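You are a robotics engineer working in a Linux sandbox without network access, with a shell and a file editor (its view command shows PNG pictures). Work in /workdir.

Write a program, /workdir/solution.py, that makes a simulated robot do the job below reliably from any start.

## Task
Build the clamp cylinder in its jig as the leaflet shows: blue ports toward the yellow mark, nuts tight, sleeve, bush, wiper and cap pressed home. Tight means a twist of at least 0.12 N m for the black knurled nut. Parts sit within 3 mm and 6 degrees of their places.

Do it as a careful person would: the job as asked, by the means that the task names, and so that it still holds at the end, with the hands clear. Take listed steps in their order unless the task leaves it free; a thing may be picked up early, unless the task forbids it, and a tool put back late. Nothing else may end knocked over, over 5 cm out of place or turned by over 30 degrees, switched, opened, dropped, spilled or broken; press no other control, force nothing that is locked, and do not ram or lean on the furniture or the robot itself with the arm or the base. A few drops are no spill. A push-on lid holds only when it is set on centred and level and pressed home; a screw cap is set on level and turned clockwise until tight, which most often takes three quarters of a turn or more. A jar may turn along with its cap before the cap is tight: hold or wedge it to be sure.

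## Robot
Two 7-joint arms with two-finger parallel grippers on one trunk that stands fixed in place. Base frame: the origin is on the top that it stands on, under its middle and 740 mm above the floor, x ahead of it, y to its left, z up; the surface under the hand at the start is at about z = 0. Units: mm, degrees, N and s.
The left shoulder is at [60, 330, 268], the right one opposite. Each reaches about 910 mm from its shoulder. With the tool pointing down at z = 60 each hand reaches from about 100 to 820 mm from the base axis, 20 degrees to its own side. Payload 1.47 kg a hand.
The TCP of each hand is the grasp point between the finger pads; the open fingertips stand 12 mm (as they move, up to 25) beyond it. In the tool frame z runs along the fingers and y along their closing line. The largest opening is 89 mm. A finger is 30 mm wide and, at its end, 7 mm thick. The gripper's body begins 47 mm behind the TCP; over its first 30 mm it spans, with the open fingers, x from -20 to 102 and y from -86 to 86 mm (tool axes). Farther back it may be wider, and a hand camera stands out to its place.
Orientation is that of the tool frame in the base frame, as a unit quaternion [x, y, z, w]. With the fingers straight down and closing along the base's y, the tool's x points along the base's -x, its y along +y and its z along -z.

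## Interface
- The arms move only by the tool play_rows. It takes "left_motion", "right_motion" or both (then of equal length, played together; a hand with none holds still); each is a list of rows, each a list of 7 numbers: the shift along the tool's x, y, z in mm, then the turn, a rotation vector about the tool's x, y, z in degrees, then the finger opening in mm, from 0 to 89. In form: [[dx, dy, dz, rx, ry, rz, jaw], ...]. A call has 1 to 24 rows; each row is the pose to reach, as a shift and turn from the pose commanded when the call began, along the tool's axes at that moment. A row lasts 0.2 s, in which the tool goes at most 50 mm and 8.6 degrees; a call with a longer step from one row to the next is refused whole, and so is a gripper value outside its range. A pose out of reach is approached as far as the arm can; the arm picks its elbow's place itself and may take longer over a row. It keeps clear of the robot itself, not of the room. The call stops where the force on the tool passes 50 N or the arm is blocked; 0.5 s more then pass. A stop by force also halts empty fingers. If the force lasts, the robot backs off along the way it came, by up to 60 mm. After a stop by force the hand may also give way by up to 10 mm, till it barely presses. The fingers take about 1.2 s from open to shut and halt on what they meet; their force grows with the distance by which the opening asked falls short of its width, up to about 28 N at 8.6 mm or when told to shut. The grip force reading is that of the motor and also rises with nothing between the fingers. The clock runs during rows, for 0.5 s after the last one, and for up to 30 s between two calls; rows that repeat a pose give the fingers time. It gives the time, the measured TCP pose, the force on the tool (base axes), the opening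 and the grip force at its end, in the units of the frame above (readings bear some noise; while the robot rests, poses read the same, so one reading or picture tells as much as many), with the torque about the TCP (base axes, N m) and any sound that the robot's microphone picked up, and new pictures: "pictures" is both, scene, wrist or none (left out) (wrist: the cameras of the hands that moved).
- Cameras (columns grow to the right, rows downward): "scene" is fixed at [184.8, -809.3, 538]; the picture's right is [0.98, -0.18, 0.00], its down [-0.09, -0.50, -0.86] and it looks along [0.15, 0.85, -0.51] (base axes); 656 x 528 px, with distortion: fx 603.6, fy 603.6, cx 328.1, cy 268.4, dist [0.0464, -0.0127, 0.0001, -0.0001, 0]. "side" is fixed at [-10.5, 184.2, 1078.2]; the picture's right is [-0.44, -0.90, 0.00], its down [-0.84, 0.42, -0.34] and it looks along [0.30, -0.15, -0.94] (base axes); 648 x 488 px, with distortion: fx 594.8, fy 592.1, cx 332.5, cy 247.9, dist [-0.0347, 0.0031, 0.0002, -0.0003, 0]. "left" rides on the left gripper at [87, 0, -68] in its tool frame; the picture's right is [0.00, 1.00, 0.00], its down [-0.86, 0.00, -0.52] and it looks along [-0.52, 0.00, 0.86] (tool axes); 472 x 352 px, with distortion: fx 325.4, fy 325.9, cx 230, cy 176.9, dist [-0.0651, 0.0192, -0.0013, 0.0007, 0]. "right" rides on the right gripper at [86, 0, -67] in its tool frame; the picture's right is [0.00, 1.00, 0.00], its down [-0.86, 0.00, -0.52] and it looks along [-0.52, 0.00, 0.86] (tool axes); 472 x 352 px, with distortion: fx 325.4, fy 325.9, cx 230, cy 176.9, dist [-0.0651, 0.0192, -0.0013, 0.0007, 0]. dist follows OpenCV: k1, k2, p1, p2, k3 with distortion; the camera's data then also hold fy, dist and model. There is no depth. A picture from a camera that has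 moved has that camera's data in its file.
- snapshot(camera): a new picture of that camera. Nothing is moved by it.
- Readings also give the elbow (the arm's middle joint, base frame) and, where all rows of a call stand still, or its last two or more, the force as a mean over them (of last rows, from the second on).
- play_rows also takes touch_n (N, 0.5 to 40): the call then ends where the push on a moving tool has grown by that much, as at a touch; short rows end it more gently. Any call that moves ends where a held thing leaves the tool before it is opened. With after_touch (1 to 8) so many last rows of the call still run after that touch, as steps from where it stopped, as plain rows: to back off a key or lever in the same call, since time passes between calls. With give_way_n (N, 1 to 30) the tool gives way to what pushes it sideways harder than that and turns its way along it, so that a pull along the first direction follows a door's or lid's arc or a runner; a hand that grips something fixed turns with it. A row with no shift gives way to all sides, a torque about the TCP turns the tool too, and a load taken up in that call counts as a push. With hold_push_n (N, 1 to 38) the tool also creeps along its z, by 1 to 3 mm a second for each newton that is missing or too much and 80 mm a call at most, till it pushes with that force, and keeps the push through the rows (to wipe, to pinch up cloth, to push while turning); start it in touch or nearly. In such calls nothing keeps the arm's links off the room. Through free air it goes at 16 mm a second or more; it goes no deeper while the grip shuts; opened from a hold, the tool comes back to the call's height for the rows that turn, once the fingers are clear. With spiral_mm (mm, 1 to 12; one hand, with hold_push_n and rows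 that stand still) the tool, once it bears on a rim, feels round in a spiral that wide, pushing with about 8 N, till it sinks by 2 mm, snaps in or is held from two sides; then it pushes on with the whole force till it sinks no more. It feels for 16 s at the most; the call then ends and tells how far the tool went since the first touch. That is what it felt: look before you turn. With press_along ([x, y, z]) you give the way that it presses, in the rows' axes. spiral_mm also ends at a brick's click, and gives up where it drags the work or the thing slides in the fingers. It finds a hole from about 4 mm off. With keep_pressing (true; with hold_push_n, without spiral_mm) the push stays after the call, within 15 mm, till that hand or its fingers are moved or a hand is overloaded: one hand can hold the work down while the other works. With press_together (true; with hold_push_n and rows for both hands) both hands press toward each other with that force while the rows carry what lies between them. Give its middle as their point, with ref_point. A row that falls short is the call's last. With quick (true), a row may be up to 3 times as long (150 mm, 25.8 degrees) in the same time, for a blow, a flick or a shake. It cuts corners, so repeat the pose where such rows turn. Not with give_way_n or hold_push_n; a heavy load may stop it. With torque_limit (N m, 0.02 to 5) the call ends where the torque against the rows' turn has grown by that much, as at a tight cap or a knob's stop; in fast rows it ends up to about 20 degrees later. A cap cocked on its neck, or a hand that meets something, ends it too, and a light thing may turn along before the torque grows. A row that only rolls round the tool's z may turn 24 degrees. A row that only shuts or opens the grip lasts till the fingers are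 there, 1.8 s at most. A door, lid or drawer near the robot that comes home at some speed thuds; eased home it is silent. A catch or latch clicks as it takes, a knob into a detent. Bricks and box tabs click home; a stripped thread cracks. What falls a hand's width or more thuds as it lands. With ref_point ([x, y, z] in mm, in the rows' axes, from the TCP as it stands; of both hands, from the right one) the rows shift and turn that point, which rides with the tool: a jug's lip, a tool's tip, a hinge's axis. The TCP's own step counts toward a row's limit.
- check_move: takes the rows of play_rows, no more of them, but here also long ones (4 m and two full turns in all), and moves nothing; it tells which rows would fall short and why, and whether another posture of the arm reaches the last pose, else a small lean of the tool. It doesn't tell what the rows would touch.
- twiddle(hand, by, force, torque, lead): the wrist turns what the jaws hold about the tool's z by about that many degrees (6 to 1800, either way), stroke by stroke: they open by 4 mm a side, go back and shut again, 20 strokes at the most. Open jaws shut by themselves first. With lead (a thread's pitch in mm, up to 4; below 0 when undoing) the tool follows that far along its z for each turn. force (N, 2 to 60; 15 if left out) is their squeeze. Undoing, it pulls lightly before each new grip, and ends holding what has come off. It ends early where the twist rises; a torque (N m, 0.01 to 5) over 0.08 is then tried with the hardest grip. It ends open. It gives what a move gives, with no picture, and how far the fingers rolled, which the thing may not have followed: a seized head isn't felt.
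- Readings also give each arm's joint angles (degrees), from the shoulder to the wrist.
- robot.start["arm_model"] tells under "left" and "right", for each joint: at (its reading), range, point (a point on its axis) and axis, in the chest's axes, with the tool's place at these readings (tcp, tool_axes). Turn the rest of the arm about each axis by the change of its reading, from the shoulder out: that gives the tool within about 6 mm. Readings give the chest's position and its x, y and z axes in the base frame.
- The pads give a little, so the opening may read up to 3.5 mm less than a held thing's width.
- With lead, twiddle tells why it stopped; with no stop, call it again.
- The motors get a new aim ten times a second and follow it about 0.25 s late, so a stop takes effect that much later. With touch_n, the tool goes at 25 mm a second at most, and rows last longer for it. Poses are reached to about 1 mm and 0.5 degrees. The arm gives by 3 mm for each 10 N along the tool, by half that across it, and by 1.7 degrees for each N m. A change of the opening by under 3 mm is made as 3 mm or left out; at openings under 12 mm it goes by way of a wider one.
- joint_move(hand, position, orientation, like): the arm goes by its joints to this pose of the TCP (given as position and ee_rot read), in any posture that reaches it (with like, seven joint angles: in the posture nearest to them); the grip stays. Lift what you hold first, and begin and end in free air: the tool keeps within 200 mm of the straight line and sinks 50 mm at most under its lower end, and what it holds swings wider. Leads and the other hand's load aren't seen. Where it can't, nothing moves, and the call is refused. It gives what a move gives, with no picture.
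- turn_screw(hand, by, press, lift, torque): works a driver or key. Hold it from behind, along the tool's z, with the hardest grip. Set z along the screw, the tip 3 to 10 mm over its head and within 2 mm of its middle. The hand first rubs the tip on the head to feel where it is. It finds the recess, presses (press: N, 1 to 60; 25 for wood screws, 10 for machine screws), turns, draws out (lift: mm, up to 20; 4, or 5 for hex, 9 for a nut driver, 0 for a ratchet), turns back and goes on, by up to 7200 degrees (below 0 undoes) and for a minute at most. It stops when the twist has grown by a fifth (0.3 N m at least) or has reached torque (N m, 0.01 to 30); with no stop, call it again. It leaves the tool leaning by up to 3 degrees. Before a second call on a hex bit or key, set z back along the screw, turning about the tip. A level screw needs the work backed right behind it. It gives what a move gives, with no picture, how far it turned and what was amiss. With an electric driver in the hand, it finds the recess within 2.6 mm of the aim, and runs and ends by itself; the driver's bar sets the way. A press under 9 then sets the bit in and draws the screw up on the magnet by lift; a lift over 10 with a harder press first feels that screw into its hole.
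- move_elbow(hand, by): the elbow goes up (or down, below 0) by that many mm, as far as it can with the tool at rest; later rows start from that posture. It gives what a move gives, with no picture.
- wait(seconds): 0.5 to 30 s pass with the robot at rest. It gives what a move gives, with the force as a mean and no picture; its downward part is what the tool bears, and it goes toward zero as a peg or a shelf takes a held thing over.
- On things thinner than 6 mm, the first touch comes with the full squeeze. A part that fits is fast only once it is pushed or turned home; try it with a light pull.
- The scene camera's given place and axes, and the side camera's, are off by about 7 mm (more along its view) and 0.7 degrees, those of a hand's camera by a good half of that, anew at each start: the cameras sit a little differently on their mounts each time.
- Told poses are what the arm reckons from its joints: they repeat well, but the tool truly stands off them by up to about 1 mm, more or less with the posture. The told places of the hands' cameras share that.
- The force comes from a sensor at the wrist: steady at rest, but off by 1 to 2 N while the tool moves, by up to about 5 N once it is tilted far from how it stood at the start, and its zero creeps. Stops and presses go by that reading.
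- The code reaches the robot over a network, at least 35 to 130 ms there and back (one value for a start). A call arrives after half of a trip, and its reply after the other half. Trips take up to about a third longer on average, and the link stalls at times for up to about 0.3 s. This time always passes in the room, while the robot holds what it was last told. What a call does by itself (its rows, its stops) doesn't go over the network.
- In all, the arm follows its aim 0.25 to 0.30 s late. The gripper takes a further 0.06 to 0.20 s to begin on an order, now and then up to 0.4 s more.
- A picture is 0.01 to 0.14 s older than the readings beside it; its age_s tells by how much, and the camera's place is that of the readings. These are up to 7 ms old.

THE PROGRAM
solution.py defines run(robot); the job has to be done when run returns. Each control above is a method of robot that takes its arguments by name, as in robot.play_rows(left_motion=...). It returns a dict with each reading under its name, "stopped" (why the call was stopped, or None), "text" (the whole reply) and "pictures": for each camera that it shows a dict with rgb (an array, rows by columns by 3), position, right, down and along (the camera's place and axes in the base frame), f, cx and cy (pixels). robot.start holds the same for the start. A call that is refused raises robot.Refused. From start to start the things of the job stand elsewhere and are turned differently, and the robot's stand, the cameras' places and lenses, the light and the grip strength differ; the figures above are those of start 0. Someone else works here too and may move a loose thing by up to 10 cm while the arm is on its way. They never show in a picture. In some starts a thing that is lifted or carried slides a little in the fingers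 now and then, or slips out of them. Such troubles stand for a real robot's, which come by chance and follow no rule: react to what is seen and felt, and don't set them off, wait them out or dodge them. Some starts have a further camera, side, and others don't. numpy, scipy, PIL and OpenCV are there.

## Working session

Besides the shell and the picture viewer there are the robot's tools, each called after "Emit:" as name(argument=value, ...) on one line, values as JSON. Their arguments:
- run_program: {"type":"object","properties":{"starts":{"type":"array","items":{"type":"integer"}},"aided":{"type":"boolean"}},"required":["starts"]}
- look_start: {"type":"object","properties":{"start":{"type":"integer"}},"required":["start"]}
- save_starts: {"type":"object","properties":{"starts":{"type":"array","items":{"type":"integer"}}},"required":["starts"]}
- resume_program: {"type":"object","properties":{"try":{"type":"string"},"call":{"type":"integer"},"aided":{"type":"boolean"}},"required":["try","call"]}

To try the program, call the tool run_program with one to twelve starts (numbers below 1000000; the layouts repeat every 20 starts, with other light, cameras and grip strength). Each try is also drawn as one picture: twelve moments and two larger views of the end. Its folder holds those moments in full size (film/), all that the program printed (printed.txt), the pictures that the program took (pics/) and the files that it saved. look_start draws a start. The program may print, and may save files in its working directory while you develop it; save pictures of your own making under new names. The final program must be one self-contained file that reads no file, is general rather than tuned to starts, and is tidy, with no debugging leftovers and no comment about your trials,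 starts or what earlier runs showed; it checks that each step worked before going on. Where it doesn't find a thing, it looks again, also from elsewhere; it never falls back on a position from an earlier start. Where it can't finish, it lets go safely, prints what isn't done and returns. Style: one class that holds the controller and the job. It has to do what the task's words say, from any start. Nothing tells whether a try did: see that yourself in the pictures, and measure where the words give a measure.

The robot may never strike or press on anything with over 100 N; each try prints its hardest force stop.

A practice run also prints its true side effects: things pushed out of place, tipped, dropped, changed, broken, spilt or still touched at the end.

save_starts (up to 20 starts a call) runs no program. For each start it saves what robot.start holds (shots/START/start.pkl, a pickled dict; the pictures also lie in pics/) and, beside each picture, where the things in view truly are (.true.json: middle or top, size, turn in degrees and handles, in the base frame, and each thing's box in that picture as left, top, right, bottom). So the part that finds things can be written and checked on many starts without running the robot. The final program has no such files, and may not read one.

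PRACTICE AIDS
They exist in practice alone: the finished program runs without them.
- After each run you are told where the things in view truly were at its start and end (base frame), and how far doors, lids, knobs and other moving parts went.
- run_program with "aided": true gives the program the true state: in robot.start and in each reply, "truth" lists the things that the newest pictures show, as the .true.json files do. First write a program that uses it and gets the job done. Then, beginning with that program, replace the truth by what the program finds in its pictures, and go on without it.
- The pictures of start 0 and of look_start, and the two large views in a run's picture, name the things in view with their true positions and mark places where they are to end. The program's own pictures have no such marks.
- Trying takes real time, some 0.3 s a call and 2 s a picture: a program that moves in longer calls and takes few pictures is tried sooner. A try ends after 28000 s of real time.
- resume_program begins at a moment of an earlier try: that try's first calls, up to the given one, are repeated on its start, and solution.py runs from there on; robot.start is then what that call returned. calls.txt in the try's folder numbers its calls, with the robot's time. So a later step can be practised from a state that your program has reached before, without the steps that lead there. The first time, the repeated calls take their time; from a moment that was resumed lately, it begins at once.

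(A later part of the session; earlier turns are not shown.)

```bash
cd /workdir && sed -n 290,520p src/45_parts.py
```

```text
    for (half_x, half_y), (x, y, radius), stands in TRAYS:
        pattern = [("grey", TRAY_TOP, border(half_x, half_y, -22, -2), 1),
                   ("grey", TRAY_TOP, border(half_x, half_y, 4, 22), -1)]
        for _, middle, yaw in plan.peaks(pattern, range(0, 180, 5), math.hypot(half_x, half_y) + 30, 1, 0.65):
            edge = [(box((-half_x, half_x), (-half_y, half_y), [TRAY_TOP]), GREYER)]
            tray = fit(views, edge, middle, turn_z(yaw), (5, 5, 0, 0, 0, 3), (9, 4, 2))
            socket = [(circle(radius, TRAY_TOP) + [x, y, 0], DARKER)]
            axes = max((tray.axes, turn_z(180) @ tray.axes), key=lambda axes: fit(
                views, socket, tray.position, axes, (1, 1, 0, 0, 0, 0), (3,)).match)
            floors.append(prism(tray.position, bearing(axes[:, 0]), half_x, half_y, 0, 0, TRAY_TOP))
            spots.append(prism(tray.position + axes @ [x, y, 0], 0, 0, 0, radius, TRAY_TOP, TRAY_TOP))
            solids += [prism(tray.position + axes @ [*stand[:2], 0], bearing(axes[:, 0]), *stand[2:4], 0,
                             TRAY_TOP, stand[4]) for stand in stands]
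    pattern = [("wood", 0, border(8, 205, -99, 0, -14), 0.4), ("grey", 0, border(10, 205, -99, 0, 14), 0.6),
               ("wood", 0, border(10, 205, -99, 0, 14), -0.6),
               ("wood", 0, lambda x, y: (np.abs(x - 14) < 10) & (np.abs(np.abs(y) - 240) < 25), 0.2)]
    leaflets = []
    for _, foot, yaw in plan.peaks(pattern, jig.yaw + np.arange(-45, 46, 3), 270, 1, 0.6):
        leaflets.append(LEAFLET @ turn_z(yaw).T + foot)
        solids += [prism(foot + (front + 137) / 2 * heading(yaw), yaw, (137 - front) / 2, 216, 0, 0, 2 * front + 44)
                   for front in range(-6, 120, 15)]
    label = prism(jig.middle - 59.5 * heading(jig.yaw), jig.yaw, 11, 35, 0, JIG_TOP, JIG_TOP)
    return Record(floors=floors, solids=solids, spots=spots, leaflets=leaflets, label=label)


def lying(yaw, dip=0.0):
    """The axes of a part that lies with its top toward yaw, that much below the level."""
    return turn_z(yaw) @ Rotation.from_euler("y", 90 + dip, degrees=True).as_matrix()


def outlines_of(name, lie):
    return PARTS[name].outlines.get(lie, PARTS[name].outlines[0])


def is_faint(name, lie):
    """Whether the part shows as thin, shiny rods, whose edges are hard to make out."""
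    return lie == 0 and name in ("end cover", "piston rod")


def fit_part(views, name, position, axes, spread, reaches=(5, 3, 2)):
    lie = lie_of(axes)
    found = fit(views, outlines_of(name, lie), position, axes, spread, reaches,
                tolerance=1.7 if is_faint(name, lie) else 0.9)
    found.name = name
    return found


def ways_to_rest(name, way, yaw, ground, has_fallen):
    """(height of the middle, axes, freedom to turn, doubt) of the ways in which a part can rest on the ground."""
    kind, ways = PARTS[name], []
    if way in ("upright", "either") or kind.is_ring:
        levels = [ground] * has_fallen + [BAR_TOP] if kind.is_ring and ground == TRAY_TOP else [ground]
        ends = [np.eye(3)] + [FLIP] * (has_fallen and -1 in kind.outlines)
        ways += [(level + kind.height / 2, turn_z(yaw) @ end, (0, 0, 6 * bool(kind.period)), 0.03 * k)
                 for k, level in enumerate(levels) for end in ends]
    if way == "either":
        ways += [(ground + kind.radius, lying(turn), (4, 4, 25), 0.05)
                 for turn in range(0, 360 if name == "bush" else 180, 45)]
    elif way != "upright":
        ways += [(ground + kind.side[0], lying(yaw, kind.side[1]), (3, 3, 5) if has_fallen else (1, 1, 5), 0)]
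        if has_fallen and name != "piston rod" and not kind.is_ring:  # its top may be propped up on something
            rolls = (0, 30, 60) if name == "end cover" else (0,)
            ways += [(level + kind.side[0] + 11 * bool(roll) + prop * kind.height / 120,
                      lying(yaw, kind.side[1] - prop) @ turn_z(roll), (3, 3, 5), prop / 300)
                     for level in {0, ground} for prop in (8, 16, 24) for roll in rolls]
    if kind.is_ring and has_fallen:
        ways += [(ground + kind.height / 2 + kind.radius * math.sin(math.radians(tilt)), lying(turn, tilt - 90),
                  (8, 8, 0), 0.12) for tilt in (20, 45) for turn in range(0, 360, 60)]
    return ways


def shows_its_colour(view, ring):
    kind = PARTS[ring.name]
    pixels = project(view, ring.position + circle(kind.radius - 3, 0, 24) @ ring.axes.T)
    pixels = pixels[in_picture(view, pixels) & (sample(view.blocked, pixels) == 0)]
    return len(pixels) < 6 or likeness(sample(view.image, pixels), kind.patterns["upright"][0][0]).mean() > 0.55


def settle(views, name, way, middle, yaw, floors, has_fallen):
    """The part that best explains the views, from the ways in which it can rest about that point."""
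    views = best_views(views, middle)
    if not views:
        return None
    ray, fits = middle - views[0].origin, []
    for z, axes, turns, doubt in ways_to_rest(name, way, yaw, float(ground_under(middle, floors)), has_fallen):
        guess = middle + ray * (z - middle[2]) / ray[2] if has_fallen else at_height(middle, z)
        loose = len(views) > 1 or turns[0] == 8
        for height in (4, 0.5) if loose else (0.7,):
            found = fit_part(views, name, guess, axes, (3, 3, height, *turns), (8, 4, 2) if has_fallen else (5, 3, 2))
            if lowest_point(found) > ground_under(found.position + circle(PARTS[name].radius, 0, 8), floors).min() - 3:
                break
        found.doubt = doubt
        if PARTS[name].is_ring and abs(found.axes[2, 2]) < 0.75:  # seen edge on, any line would fit
            found.match *= all(shows_its_colour(view, found) for view in views)
        fits.append(found)
    return max(fits, key=lambda found: found.match - found.doubt)


def lowest_point(part):
    return min(solid[6] for solid in solids_of(part))


def pattern_height(pattern):
    return max(pattern, key=lambda layer: layer[3])[1]


def find_parts(views, wanted, furniture, known, window=None, earlier_views=()):
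    """Looks for so many parts of each name, leaving out what the known solids cover or the earlier views show.

    Within a window, given by two corners, they may have fallen and rest in any way.
    """
    views, earlier_views, has_fallen = copies(views), copies(earlier_views), window is not None
    hide_solids(views + earlier_views, furniture.spots + known)
    for leaflet in furniture.leaflets:
        hide(views + earlier_views, leaflet)
    plan, earlier = (some and Plan(some, *(window or BENCH), 2.0, furniture.floors) for some in (views, earlier_views))
    parts, missing = [], dict(wanted)
    # The holes of the other parts look like nuts, so the nuts come last.
    for names in ([name for name in wanted if name != "nut"], [name for name in wanted if name == "nut"]):
        candidates = []
        for name in filter(wanted.get, names):
            kind = PARTS[name]
            for way, pattern in kind.patterns.items():
                if way == "fallen" and not has_fallen:
                    continue
                lies = way in ("lying", "fallen")
                yaws = range(0, 360 if lies else kind.period or 1, 6)
                reach = max(kind.height / 2 * lies, 1.4 * kind.radius) + 13
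                least = 0.15 if has_fallen else 0.3
                for score, foot, yaw in plan.peaks(pattern, yaws, reach, wanted[name] + 5, least, earlier):
                    middle = foot + UP * (kind.side[0] if lies else pattern_height(pattern) if kind.is_ring
                                          else kind.height / 2)
                    found = settle(views, name, way, middle, yaw, furniture.floors, has_fallen)
                    if found:
                        on_label = name == "sleeve" and distances(foot, [furniture.label])[0] < 3
                        part = loose_part(name, found.position, found.axes)
                        part.match, part.quality = found.match, found.match + 0.5 * score - 0.27 * on_label
                        candidates.append(part)
        for part in sorted(candidates, key=lambda part: -part.quality):
            taken = [solid for other in parts for solid in solids_of(other)]
            if part.quality > 0.7 and missing[part.name] and np.all(distances(part.position, taken) > 2):
                parts.append(part)
                missing[part.name] -= 1
                hide_solids(views, solids_of(part))
        plan.layers.clear()
    return parts


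def laid_down(part, floors):
    """The pose in which a part rests on its ground, nearest to the one given."""
    kind, lie = PARTS[part.name], lie_of(part.axes)
    ground = float(ground_under(part.position, floors))
    if not lie:
        axis = lying(bearing(part.axes[:, 2]), kind.side[1])[:, 2]
        height = ground + kind.side[0]
    else:
        on_bar = kind.is_ring and part.position[2] - kind.height / 2 > (TRAY_TOP + BAR_TOP) / 2
        axis, height = lie * UP, (BAR_TOP if on_bar else ground) + kind.height / 2
    return at_height(part.position, height), Rotation.align_vectors(axis, part.axes[:, 2])[0].as_matrix() @ part.axes


def refit(views, part, floors):
    """A known part's pose from close views. One that lies flat keeps to its ground."""
    if is_askew(part):
        return fit_part(views, part.name, part.position, part.axes, (3, 3, 1, 2, 2, 2), (8, 4, 2))
    position, axes = laid_down(part, floors)
    turns = (0, 0, 5 * bool(PARTS[part.name].period)) if lie_of(axes) else (3, 3, 10)
    if part.position[2] > position[2] + 4:
        axes = axes if lie_of(axes) else part.axes
        return fit_part(views, part.name, part.position, axes, (3, 3, 3, *turns), (8, 4, 2))
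    return fit_part(views, part.name, position, axes, (3, 3, 0.7, *turns), (8, 4, 2))


def shows_in_place(view, part):
    """Whether a part that was fitted in the cylinder is really there, and not its neighbour of like outline."""
    least_match, *arc = SIGNS.get(part.name, (0.35,))
    if part.name == "gasket" and part.position[2] > 60:
        least_match = 0.48  # the barrel's bore is dark by itself
    if part.match < least_match:
        return False
    if part.name == "piston rod":
        shaft = [(cylinder(6, -32, 50), None), (cylinder(5, 53, 63), None)]
        return fit([view], shaft, part.position, part.axes, (1, 1, 0, 1, 1, 0), (4, 2)).match > 0.48
    if not arc:
        return True
    colour, radius, height, half_angle, least_share = arc
    azimuths = bearing((view.origin - part.position) @ part.axes) + np.linspace(-half_angle, half_angle, 24)
    points = part.position + np.array([radius * heading(azimuth) + UP * height for azimuth in azimuths]) @ part.axes.T
    return likeness(sample(view.image, project(view, points)), colour).mean() > least_share


def marked_face(part, axes):
    """The middle and normal of the face with a cover's port, or with the cap's opening, given its axes."""
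    kind = PARTS[part.name]
    if kind.period:
        height = 10 if part.name == "end cover" else 18
        return part.position + axes @ [kind.radius, 0, height - kind.height / 2], axes[:, 0]
    return part.position - axes[:, 2] * kind.height / 2, -axes[:, 2]


def shows_mark(views, part, axes):
    """Whether the part has its port or opening where these axes put it; None if no view shows that face."""
    middle, normal = marked_face(part, axes)
    if part.name == "cap":
        colours = face_colours(views, middle, normal, 2.5, 0.55)
        side = face_colours(views, part.position + UP * 6, UP, 4, 0.3) if abs(normal[2]) < 0.8 else colours
        if colours is None or side is None:
            return None
        return bool(np.median(colours[:, 0]) < min(85, 0.6 * np.median(side[:, 0]) if side is not colours else 85))
    colours = face_colours(views, middle, normal, 5, 0.25)
    if colours is None:
        return None
    red, blue, _ = tones(colours)
    return bool(np.percentile(blue - red, 80) > -0.17)


def face_colours(views, middle, normal, radius, least):
    """The colours round a face's middle in the view that shows it largest, in pixels a mm, if one does."""
    across = unit(np.cross(normal, UP if abs(normal[2]) < 0.8 else heading(0)))
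    steps = np.linspace(-radius, radius, 5)
    points = middle + box(steps, steps, [0]) @ np.array([across, np.cross(normal, across), normal])
    colours = None
    for view in views:
        pixels, ray = project(view, points), view.origin - middle
        size = view.focal[0] * (ray @ normal) / (ray @ ray)
        if size > least and np.all(in_picture(view, pixels) & (sample(view.blocked, pixels) == 0)):
            least, colours = size, sample(view.image, pixels)
    return colours
```

```bash
cd /workdir && cat src/50_planning.py
```

```text
# ---------------------------------------------------------------- planning grips
#
# The hand always comes down and goes up vertically, so only its lowest pose has to be clear.

ROOMY = 6.0  # more clearance than this is of no further use
TIGHT = 1.5  # the least clearance to plan with
SNUG = 0.2  # the least clearance to feel the way with, where nothing else is left
LEANS = (0, 15, -15, 30, -30, -40, 50)
NO_GRASP = (None, 0, 0)  # among a part's failures (hand, yaw, lean): no grasp was found

# How each part is held: the height of the pads' middle on it, its width there,
# how far the fingertips may reach beyond, and the opening that is asked for.
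GRIPS = {
    "end cover": (95, 68, 14, 58),
    "gasket": (2, 52, 7.5, 26),
    "piston rod": (97, 12, 12, 0),
    "blue seal": (3, 39, 5.5, 31),
    "white ring": (3, 39, 5.5, 30),
    "piston plate": (3, 38, 5.5, 29),
    "sleeve": (7, 20, 5, 11),
    "barrel": (51, 47, 5, 38),
    "rod cover": (19, 58, 6.5, 49),
    "nut": (10, 16, 6.5, 7),
    "bush": (18, 26, 4, 17),
    "wiper": (5, 23, 3.5, 14),
    "cap": (10, 16, 5, 7),
}
OTHER_GRIPS = {  # for parts that lie (0) or stand on their heads (-1)
    ("piston rod", 0): (70, 12, 8, 0),
    ("rod cover", -1): (14, 58, 6.5, 49),
    ("bush", -1): (14, 26, 4, 17),
    ("cap", -1): (5, 16, 4, 7),
    ("nut", -1): (5, 16, 4, 7),
}


def shell(xs, ys, zs, gap):
    """Points on the faces of a box."""
    steps = [np.linspace(low, high, math.ceil(abs(high - low) / gap) + 1) for low, high in (xs, ys, zs)]
    points = box(*steps)
    return points[np.any((points == points.min(0)) | (points == points.max(0)), axis=1)]


GRIPPER_BODY = np.vstack([shell((-24, 32), (-56, 56), (-75, -45), 9), shell((-36, 36), (-56, 56), (-150, -75), 12),
                          shell((-61, -36), (-40, 40), (-126, -79), 12), shell((36, 70), (-19, 19), (-120, -76), 9),
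                          shell((70, 115), (-19, 19), (-115, -63), 9),
                          *(circle(50, z, 20) for z in range(-165, -290, -20))])


def gripper_points(opening):
    """Points on the outside of the hand, in the tool frame."""
    pad, tip = opening / 2, finger_reach(opening)
    knuckle = 55 + 34 * opening / OPEN
    finger = [shell((-15, 15), (pad, pad + 8.2), (tip - 24, tip), 5),
              shell((-15, 15), (pad + 1.8, pad + 8.2), (tip - 60, tip - 24), 6),
              shell((-9, 9), (pad + 8.2, pad + 14.3), (tip - 36, tip - 12), 6.2)]
    for share in np.linspace(0, 1, 7):
        outer, level = pad + 16 + share * (knuckle - pad - 16), (tip - 36) * (1 - share) - 48 * share
        finger.append(box(np.linspace(-17, 17, 5), np.linspace(pad + 8, outer, 4), [level]))
    finger = np.vstack(finger + [shell((-17, 17), (50, knuckle), (-90, -48), 11)])
    return np.vstack([finger, finger * [1, -1, 1], GRIPPER_BODY])


def clearance(points, positions, frames, solids, most=ROOMY):
    """How far the points stay off the solids in each pose; a gap above a solid counts threefold."""
    result = np.full(len(positions), most, np.float32)
    cloud = points.astype(np.float32) @ frames.transpose(0, 2, 1).astype(np.float32)
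    cloud = (cloud + positions[:, None].astype(np.float32)).reshape(-1, 3)
    owner = np.repeat(np.arange(len(positions)), len(points))
    near = distances(positions, solids).min(0) < np.linalg.norm(points, axis=1).max() + most
    for solid in sorted(np.array(solids)[near].tolist(), key=lambda solid: -solid[7]):
        low = cloud[:, 2] < solid[7] + most / 3
        if not low.all():
            cloud, owner = cloud[low], owner[low]
        gaps = np.maximum(distances(cloud, [solid])[:, 0], 3 * (cloud[:, 2] - solid[7]))
        np.minimum.at(result, owner[gaps < most], gaps[gaps < most])
    return result


def crowding(gaps, least=TIGHT):
    """The cost of working with so little clearance."""
    return np.where(gaps < least, np.inf, ((ROOMY - gaps) / 3) ** 2 + 10 * np.maximum(TIGHT - gaps, 0))


def pinched_rods(cover):
    """The two tie rods by which to take an end cover that lies: the upper ones, or those at its sides."""
    rods = np.array(sorted(TIE_RODS @ cover.axes.T, key=lambda rod: -rod[2]))
    return min((rods[:2], rods[1:3]), key=lambda pair: abs(unit(pair[0] - pair[1])[2]))


def grip_for(part):
    if part.name == "end cover" and not lie_of(part.axes):
        width = round(apart(*pinched_rods(part))) + 5
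        return 72, width, 15, width - 10
    return OTHER_GRIPS.get((part.name, lie_of(part.axes)), GRIPS[part.name])


def closing_lines(part, spare):
    """(camera yaw, width) of the ways to close on a part; with `spare`, also rough ones askew."""
    width, kind = grip_for(part)[1], PARTS[part.name]
    if is_askew(part):
        offsets = (0, 20, -20) if spare else (0,)
        return [(bearing(part.axes[:, 2]) + turn + offset, width) for turn in (0, 180) for offset in offsets]
    if not lie_of(part.axes):
        turns = range(0, 360, 10 if spare and kind.height < 25 else 180)
        return [(bearing(part.axes[:, 2]) + turn, round(np.abs(heading(turn)) @ [width, kind.height, 0]))
                for turn in turns]
    first = bearing(part.axes[:, 0]) + 45 * (part.name == "end cover")
    return [(first + turn, width) for turn in range(0, 360, kind.period or 15)]


def grip_point(part):
    """Where the pads' middle is to be."""
    point = part.position + part.axes[:, 2] * (grip_for(part)[0] - PARTS[part.name].height / 2)
    return point + pinched_rods(part).mean(0) if part.name == "end cover" and not lie_of(part.axes) else point


def grasp_pose(part, grasp):
    """The tool's pose that takes the part, as it lies, with that grasp."""
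    axes = tool_axes(grasp.yaw, grasp.lean)
    return grip_point(part) - axes @ [grasp.aside, 0, finger_reach(grasp.closed) - grasp.depth], axes


def list_grasps(part, floors, solids, spare=False):
    """All ways to take a part that keep the hand clear of the solids, the best first."""
    point, (_, usual, deepest, squeeze) = grip_point(part), grip_for(part)
    height = point[2] - ground_under(point, floors)
    flat = height < 5 and not is_askew(part)  # the fingertips have to go right down to the ground
    asides = (0, 6, -6, 10, -10) + (13, -13) * spare
    grasps = []
    for yaw, width in closing_lines(part, spare):
        closed = squeeze if part.name == "gasket" else width
        for lean, aside in itertools.product([0] if flat else LEANS, asides):
            rise, fall = math.sin(math.radians(lean)), math.cos(math.radians(lean))
            most = min(deepest, (height - 2 - 15 * abs(rise) - aside * rise) / fall)
            cost = abs(lean) / 30 + (aside / 9) ** 2 + (width - usual) / 3
            grasps += [Record(yaw=yaw, lean=lean, aside=aside, depth=depth, width=width, closed=closed, flat=flat,
                              opening=width + 2 * gap, cost=cost + (deepest - depth) / deepest)
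                       for depth in {most, min(most, 3.5)} if flat or depth >= 2.5 for gap in (6, 3)]
    for grasp in grasps:
        grasp.position, grasp.axes = grasp_pose(part, grasp)
    for opening, closed in {(grasp.opening, grasp.closed) for grasp in grasps}:
        group = [grasp for grasp in grasps if (grasp.opening, grasp.closed) == (opening, closed)]
        poses = np.array([g.position for g in group]), np.array([g.axes for g in group])
        gaps = np.minimum(clearance(gripper_points(opening), *poses, solids + solids_of(part)),
                          clearance(gripper_points(closed)[:-len(GRIPPER_BODY)], *poses, solids))
        for grasp, cost in zip(group, crowding(gaps, SNUG if NO_GRASP in part.failures else TIGHT)):
            grasp.cost += cost
    return sorted((grasp for grasp in grasps if np.isfinite(grasp.cost)), key=lambda grasp: grasp.cost)


def held_as(part, position, axes, width):
    """A part as the tool at that pose holds it: in the tool frame."""
    return Record(name=part.name, position=axes.T @ (part.position - position), axes=axes.T @ part.axes,
                  width=width, either_end=part.either_end)


def frames_for(held, direction, yaws):
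    """Tool frames that point the held part's axis upward (1), downward (-1) or level (0).

    The closing line stays level, across each of the yaws.
    """
    axis = held.axes[:, 2]
    if abs(axis[1]) > (0.2 if direction else 0.95):
        leans = [] if direction else [0, 15, -15]
    else:
        upright = math.degrees(math.atan2(axis[0], -axis[2]))
        leans = [wrap(upright + turn) for turn in {1: [0], -1: [180], 0: [90, -90]}[direction]]
    return [tool_axes(yaw, lean) for lean in leans if abs(lean) < 105 for yaw in yaws]


def next_lies(name, lie):
    """The lies in which to set a part down that lay so, the best first: each is a step nearer to its seat."""
    if PARTS[name].is_ring and lie >= 0:
        return [1]
    if lie == 0:
        return [1, 0] if PARTS[name].radius > 20 else [0, 1]
    return [1, 0] if lie > 0 else [0, -1]


def squared(axes, held, seat):
    """The tool axes nearest to the given ones that hold the part square to its seat."""
    if PARTS[held.name].period:
        return seat.axes @ held.axes.T
    return Rotation.align_vectors(UP, axes @ held.axes[:, 2])[0].as_matrix() @ axes


def list_releases(held, frames, middle, solids, drops, least):
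    """Ways to let go of the held part over a place, each as low as the hand stays clear, the best first."""
    if not frames:
        return []
    frames = np.array(frames)
    positions = middle - frames @ held.position
    opening = (GRIPS["gasket"][1] if held.name == "gasket" else round(held.width) + 1) + 7
    points = np.vstack([gripper_points(opening), gripper_points(held.width)[:-len(GRIPPER_BODY)]])
    costs = np.array([crowding(clearance(points, positions + UP * drop, frames, solids), least) + drop / 6
                      for drop in drops])
    costs += 1.5 * np.maximum(-frames[:, 2, 0] - 0.5, 0)  # the camera had better not hang low
    releases = [Record(position=position + UP * drops[k], axes=axes, drop=drops[k], cost=cost[k], opening=opening)
                for position, axes, cost, k in zip(positions, frames, costs.T, costs.argmin(0))]
    return sorted((release for release in releases if np.isfinite(release.cost)), key=lambda r: r.cost)


def list_drags(part, path, solids):
    """Ways to draw a low part that far along the bench, with the shut fingers pressing on its top."""
    kind, fingers = PARTS[part.name], gripper_points(0)
    hull = cylinder(kind.radius * (1.3 if kind.period else 1), -kind.height / 2, kind.height / 2, 12) @ part.axes.T
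    shifts = np.linspace(0, 1, 8)[:, None] * path
    gaps = clearance(hull, part.position + shifts, np.array([np.eye(3)] * len(shifts)), solids[1:])
    if gaps.min() < min(gaps[0], 3) - 1 or (lie_of(part.axes) and kind.height > 30):
        return []
    rolling = 0 if lie_of(part.axes) else 2 * np.linalg.norm(np.cross(unit(path), part.axes[:, 2]))
    drags = []
    for turn, lean in itertools.product(range(0, 360, 90), LEANS):
        axes = tool_axes(bearing(path) + turn, lean)
        position = part.position - axes @ [-15 * np.sign(lean), 0, finger_reach(0)]
        gap = clearance(fingers, position + shifts, np.array([axes] * len(shifts)), solids[1:]).min()
        drags.append(Record(position=position, axes=axes, path=path, cost=crowding(gap) + abs(lean) / 30 + rolling))
    return [drag for drag in drags if np.isfinite(drag.cost)]


HAND_CORNERS = np.vstack([box((-15, 15), (-50, 50), [20]), box((-20, 20), (-85, 85), (-40, -90)),
                          box((-60, 115), (-20, 20), (-65, -120)), box((-36, 36), (-55, 55), [-150])])


def postures_for(arm, positions, frames, seeds=None):
    """Joint angles for each pose, their cost (inf where the robot is in its own way) and the joints' places."""
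    angles, costs, joints = inverse_kinematics(arm, positions, frames, seeds)
    hand = HAND_CORNERS @ frames.transpose(0, 2, 1) + positions[:, None]
    wrist = np.concatenate([joints[:, 5:], joints[:, 6:] - 97 * frames[:, None, :, 2]], 1)
    columns = arm.point[0, :2], arm.point[0, :2] * [1, -1]
    for points, column, least in ((hand, columns[0], 72), (hand, columns[1], 135), (wrist, columns[1], 205)):
        spare = np.linalg.norm(points[..., :2] - column, axis=2).min(1) - least
        costs = np.where(spare < 0, np.inf, costs + np.maximum(30 - spare, 0) / 15)
    stretch = np.linalg.norm(joints[:, 5] - joints[:, 1], axis=1)
    return angles, costs + np.maximum(stretch - 580, 0) / 40 + np.maximum(-30 - angles[:, 5], 0) / 15, joints


def reach_costs(arm, stations, solids):
    """How hard it is for an arm to work at each station and a little above it, and its postures there."""
    positions, frames = np.array([s.position for s in stations]), np.array([s.axes for s in stations])
    angles, costs, joints = postures_for(arm, positions, frames)
    costs = np.maximum(costs, postures_for(arm, positions + UP * 70, frames, angles)[1])
    links = np.concatenate([joints[:, 3:-1] + share * np.diff(joints[:, 3:], axis=1) for share in (0, 0.3, 0.6)], 1)
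    gaps = np.maximum(distances(links, solids), links[..., 2:] - np.array(solids)[:, 7]).min((1, 2))
    return np.where(gaps < 62, np.inf, costs), angles


# ---------------------------------------------------------------- the leaflet's steps

def make_step(name, foot, entry, fall=0, least_fall=0, slack=4.5, pressed=False):
    """A part's foot comes to rest at `foot` and first meets the work at `entry`.

    It may slide down the last `fall` mm by itself, where the hand can't follow,
    and counts as gone in where the hand stops less than `slack` above its goal.
    """
    drops = tuple(range(least_fall, fall + 1, 2))
    return Record(name=name, foot=foot, entry=entry, drops=drops, slack=slack, pressed=pressed)


TIE_ROD_TOP, ROD_TOP = 127, 154
TIGHT_TWIST = 0.12  # N m
NUT_CAUGHT = 128.0  # the middle of a nut that rests on the start of its thread
STEPS = [
    make_step("end cover", 10, 22),
    make_step("gasket", 30, TIE_ROD_TOP, 50),
    make_step("piston rod", 27, TIE_ROD_TOP, slack=10),
    make_step("blue seal", 44, ROD_TOP, 56),
    make_step("white ring", 50, ROD_TOP, 56),
    make_step("piston plate", 56, ROD_TOP, 56),
    make_step("sleeve", 62.5, ROD_TOP, 56, pressed=True),
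    make_step("barrel", 34, ROD_TOP, 16),
    make_step("gasket", 90, ROD_TOP, 16),
    make_step("rod cover", 85, ROD_TOP),
    *[make_step("nut", 112, TIE_ROD_TOP, 2, least_fall=2, slack=8)] * 4,
    make_step("bush", 100, ROD_TOP, 30, pressed=True),
    make_step("wiper", 123, ROD_TOP, 16, slack=13, pressed=True),
    make_step("cap", 141, ROD_TOP, 4, slack=6, pressed=True),
]

# Where to try next when a part is held up: toward the camera, and along the closing line.
FEELS = ((1.3, 0), (-1.3, 0), (0, 1.2), (0, -1.2), (2.6, 0), (-2.6, 0), (1.4, 1.4), (-1.4, -1.4), (1.4, -1.4),
         (-1.4, 1.4), (0, 2.4), (0, -2.4), (3.8, 0), (-3.8, 0))


def find_seated(view, step, home, home_axes):
    """The pose in which the view shows the step's part at or over its place, and whether it is amiss; or None."""
    kind, is_nut = PARTS[step.name], step.name == "nut"

    def best(guesses, spread):
        return max((fit_part([view], step.name, home + shift, axes, spread) for shift, axes in guesses),
                   key=lambda found: found.match)

    rises = (0, NUT_CAUGHT - home[2]) if is_nut else (0,)
    found = best([(UP * rise, home_axes) for rise in rises], (1, 1, 0.7, 1, 1, 2 * bool(kind.period)))
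    if kind.is_ring and not step.pressed:
        hangs = [(10, 4.5, 3)] if step.name == "gasket" else [(24, 7, 1.5), (9, 4, 0.5)]
        cocked = best([(UP * rise + off * heading(low), lying(low, tilt - 90))
                       for tilt, rise, off in hangs for low in range(0, 360, 45)], (1.5, 1.5, 1.5, 4, 4, 0))
        found = cocked if cocked.match > found.match + 0.1 and cocked.tilt > 5 else found
    if not shows_in_place(view, found):
        most = min(step.entry - step.foot + 4, view.origin[2] - home[2] - 40)  # seen edge on, any line would fit
        found = best([(UP * rise, home_axes) for rise in np.arange(6, max(most, 7), 4)],
                     (2, 2, 1.5, 3, 3, 3 * bool(kind.period)))
        is_threaded = found.position[2] - kind.height / 2 < step.entry - 10
        found.amiss = not (step.pressed and is_threaded)  # the press takes it the rest of the way
        return found if shows_in_place(view, found) and (found.match > 0.6 or not found.amiss) else None
    uncaught = is_nut and found.position[2] < (NUT_CAUGHT + home[2]) / 2
    turned_away = kind.period > 0 and shows_mark([view], found, found.axes) is False
    found.amiss = uncaught or turned_away
    return found
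```

```bash
cd /workdir && rm -rf data/src_066 && cp -r src data/src_066 && cp solution.py data/solution_066.py && cmp solution.py work.py && grep -c "pickle\|open(" solution.py; md5sum solution.py
```

```text
0
02496027457edddea09689e8e3bc74be  solution.py
```

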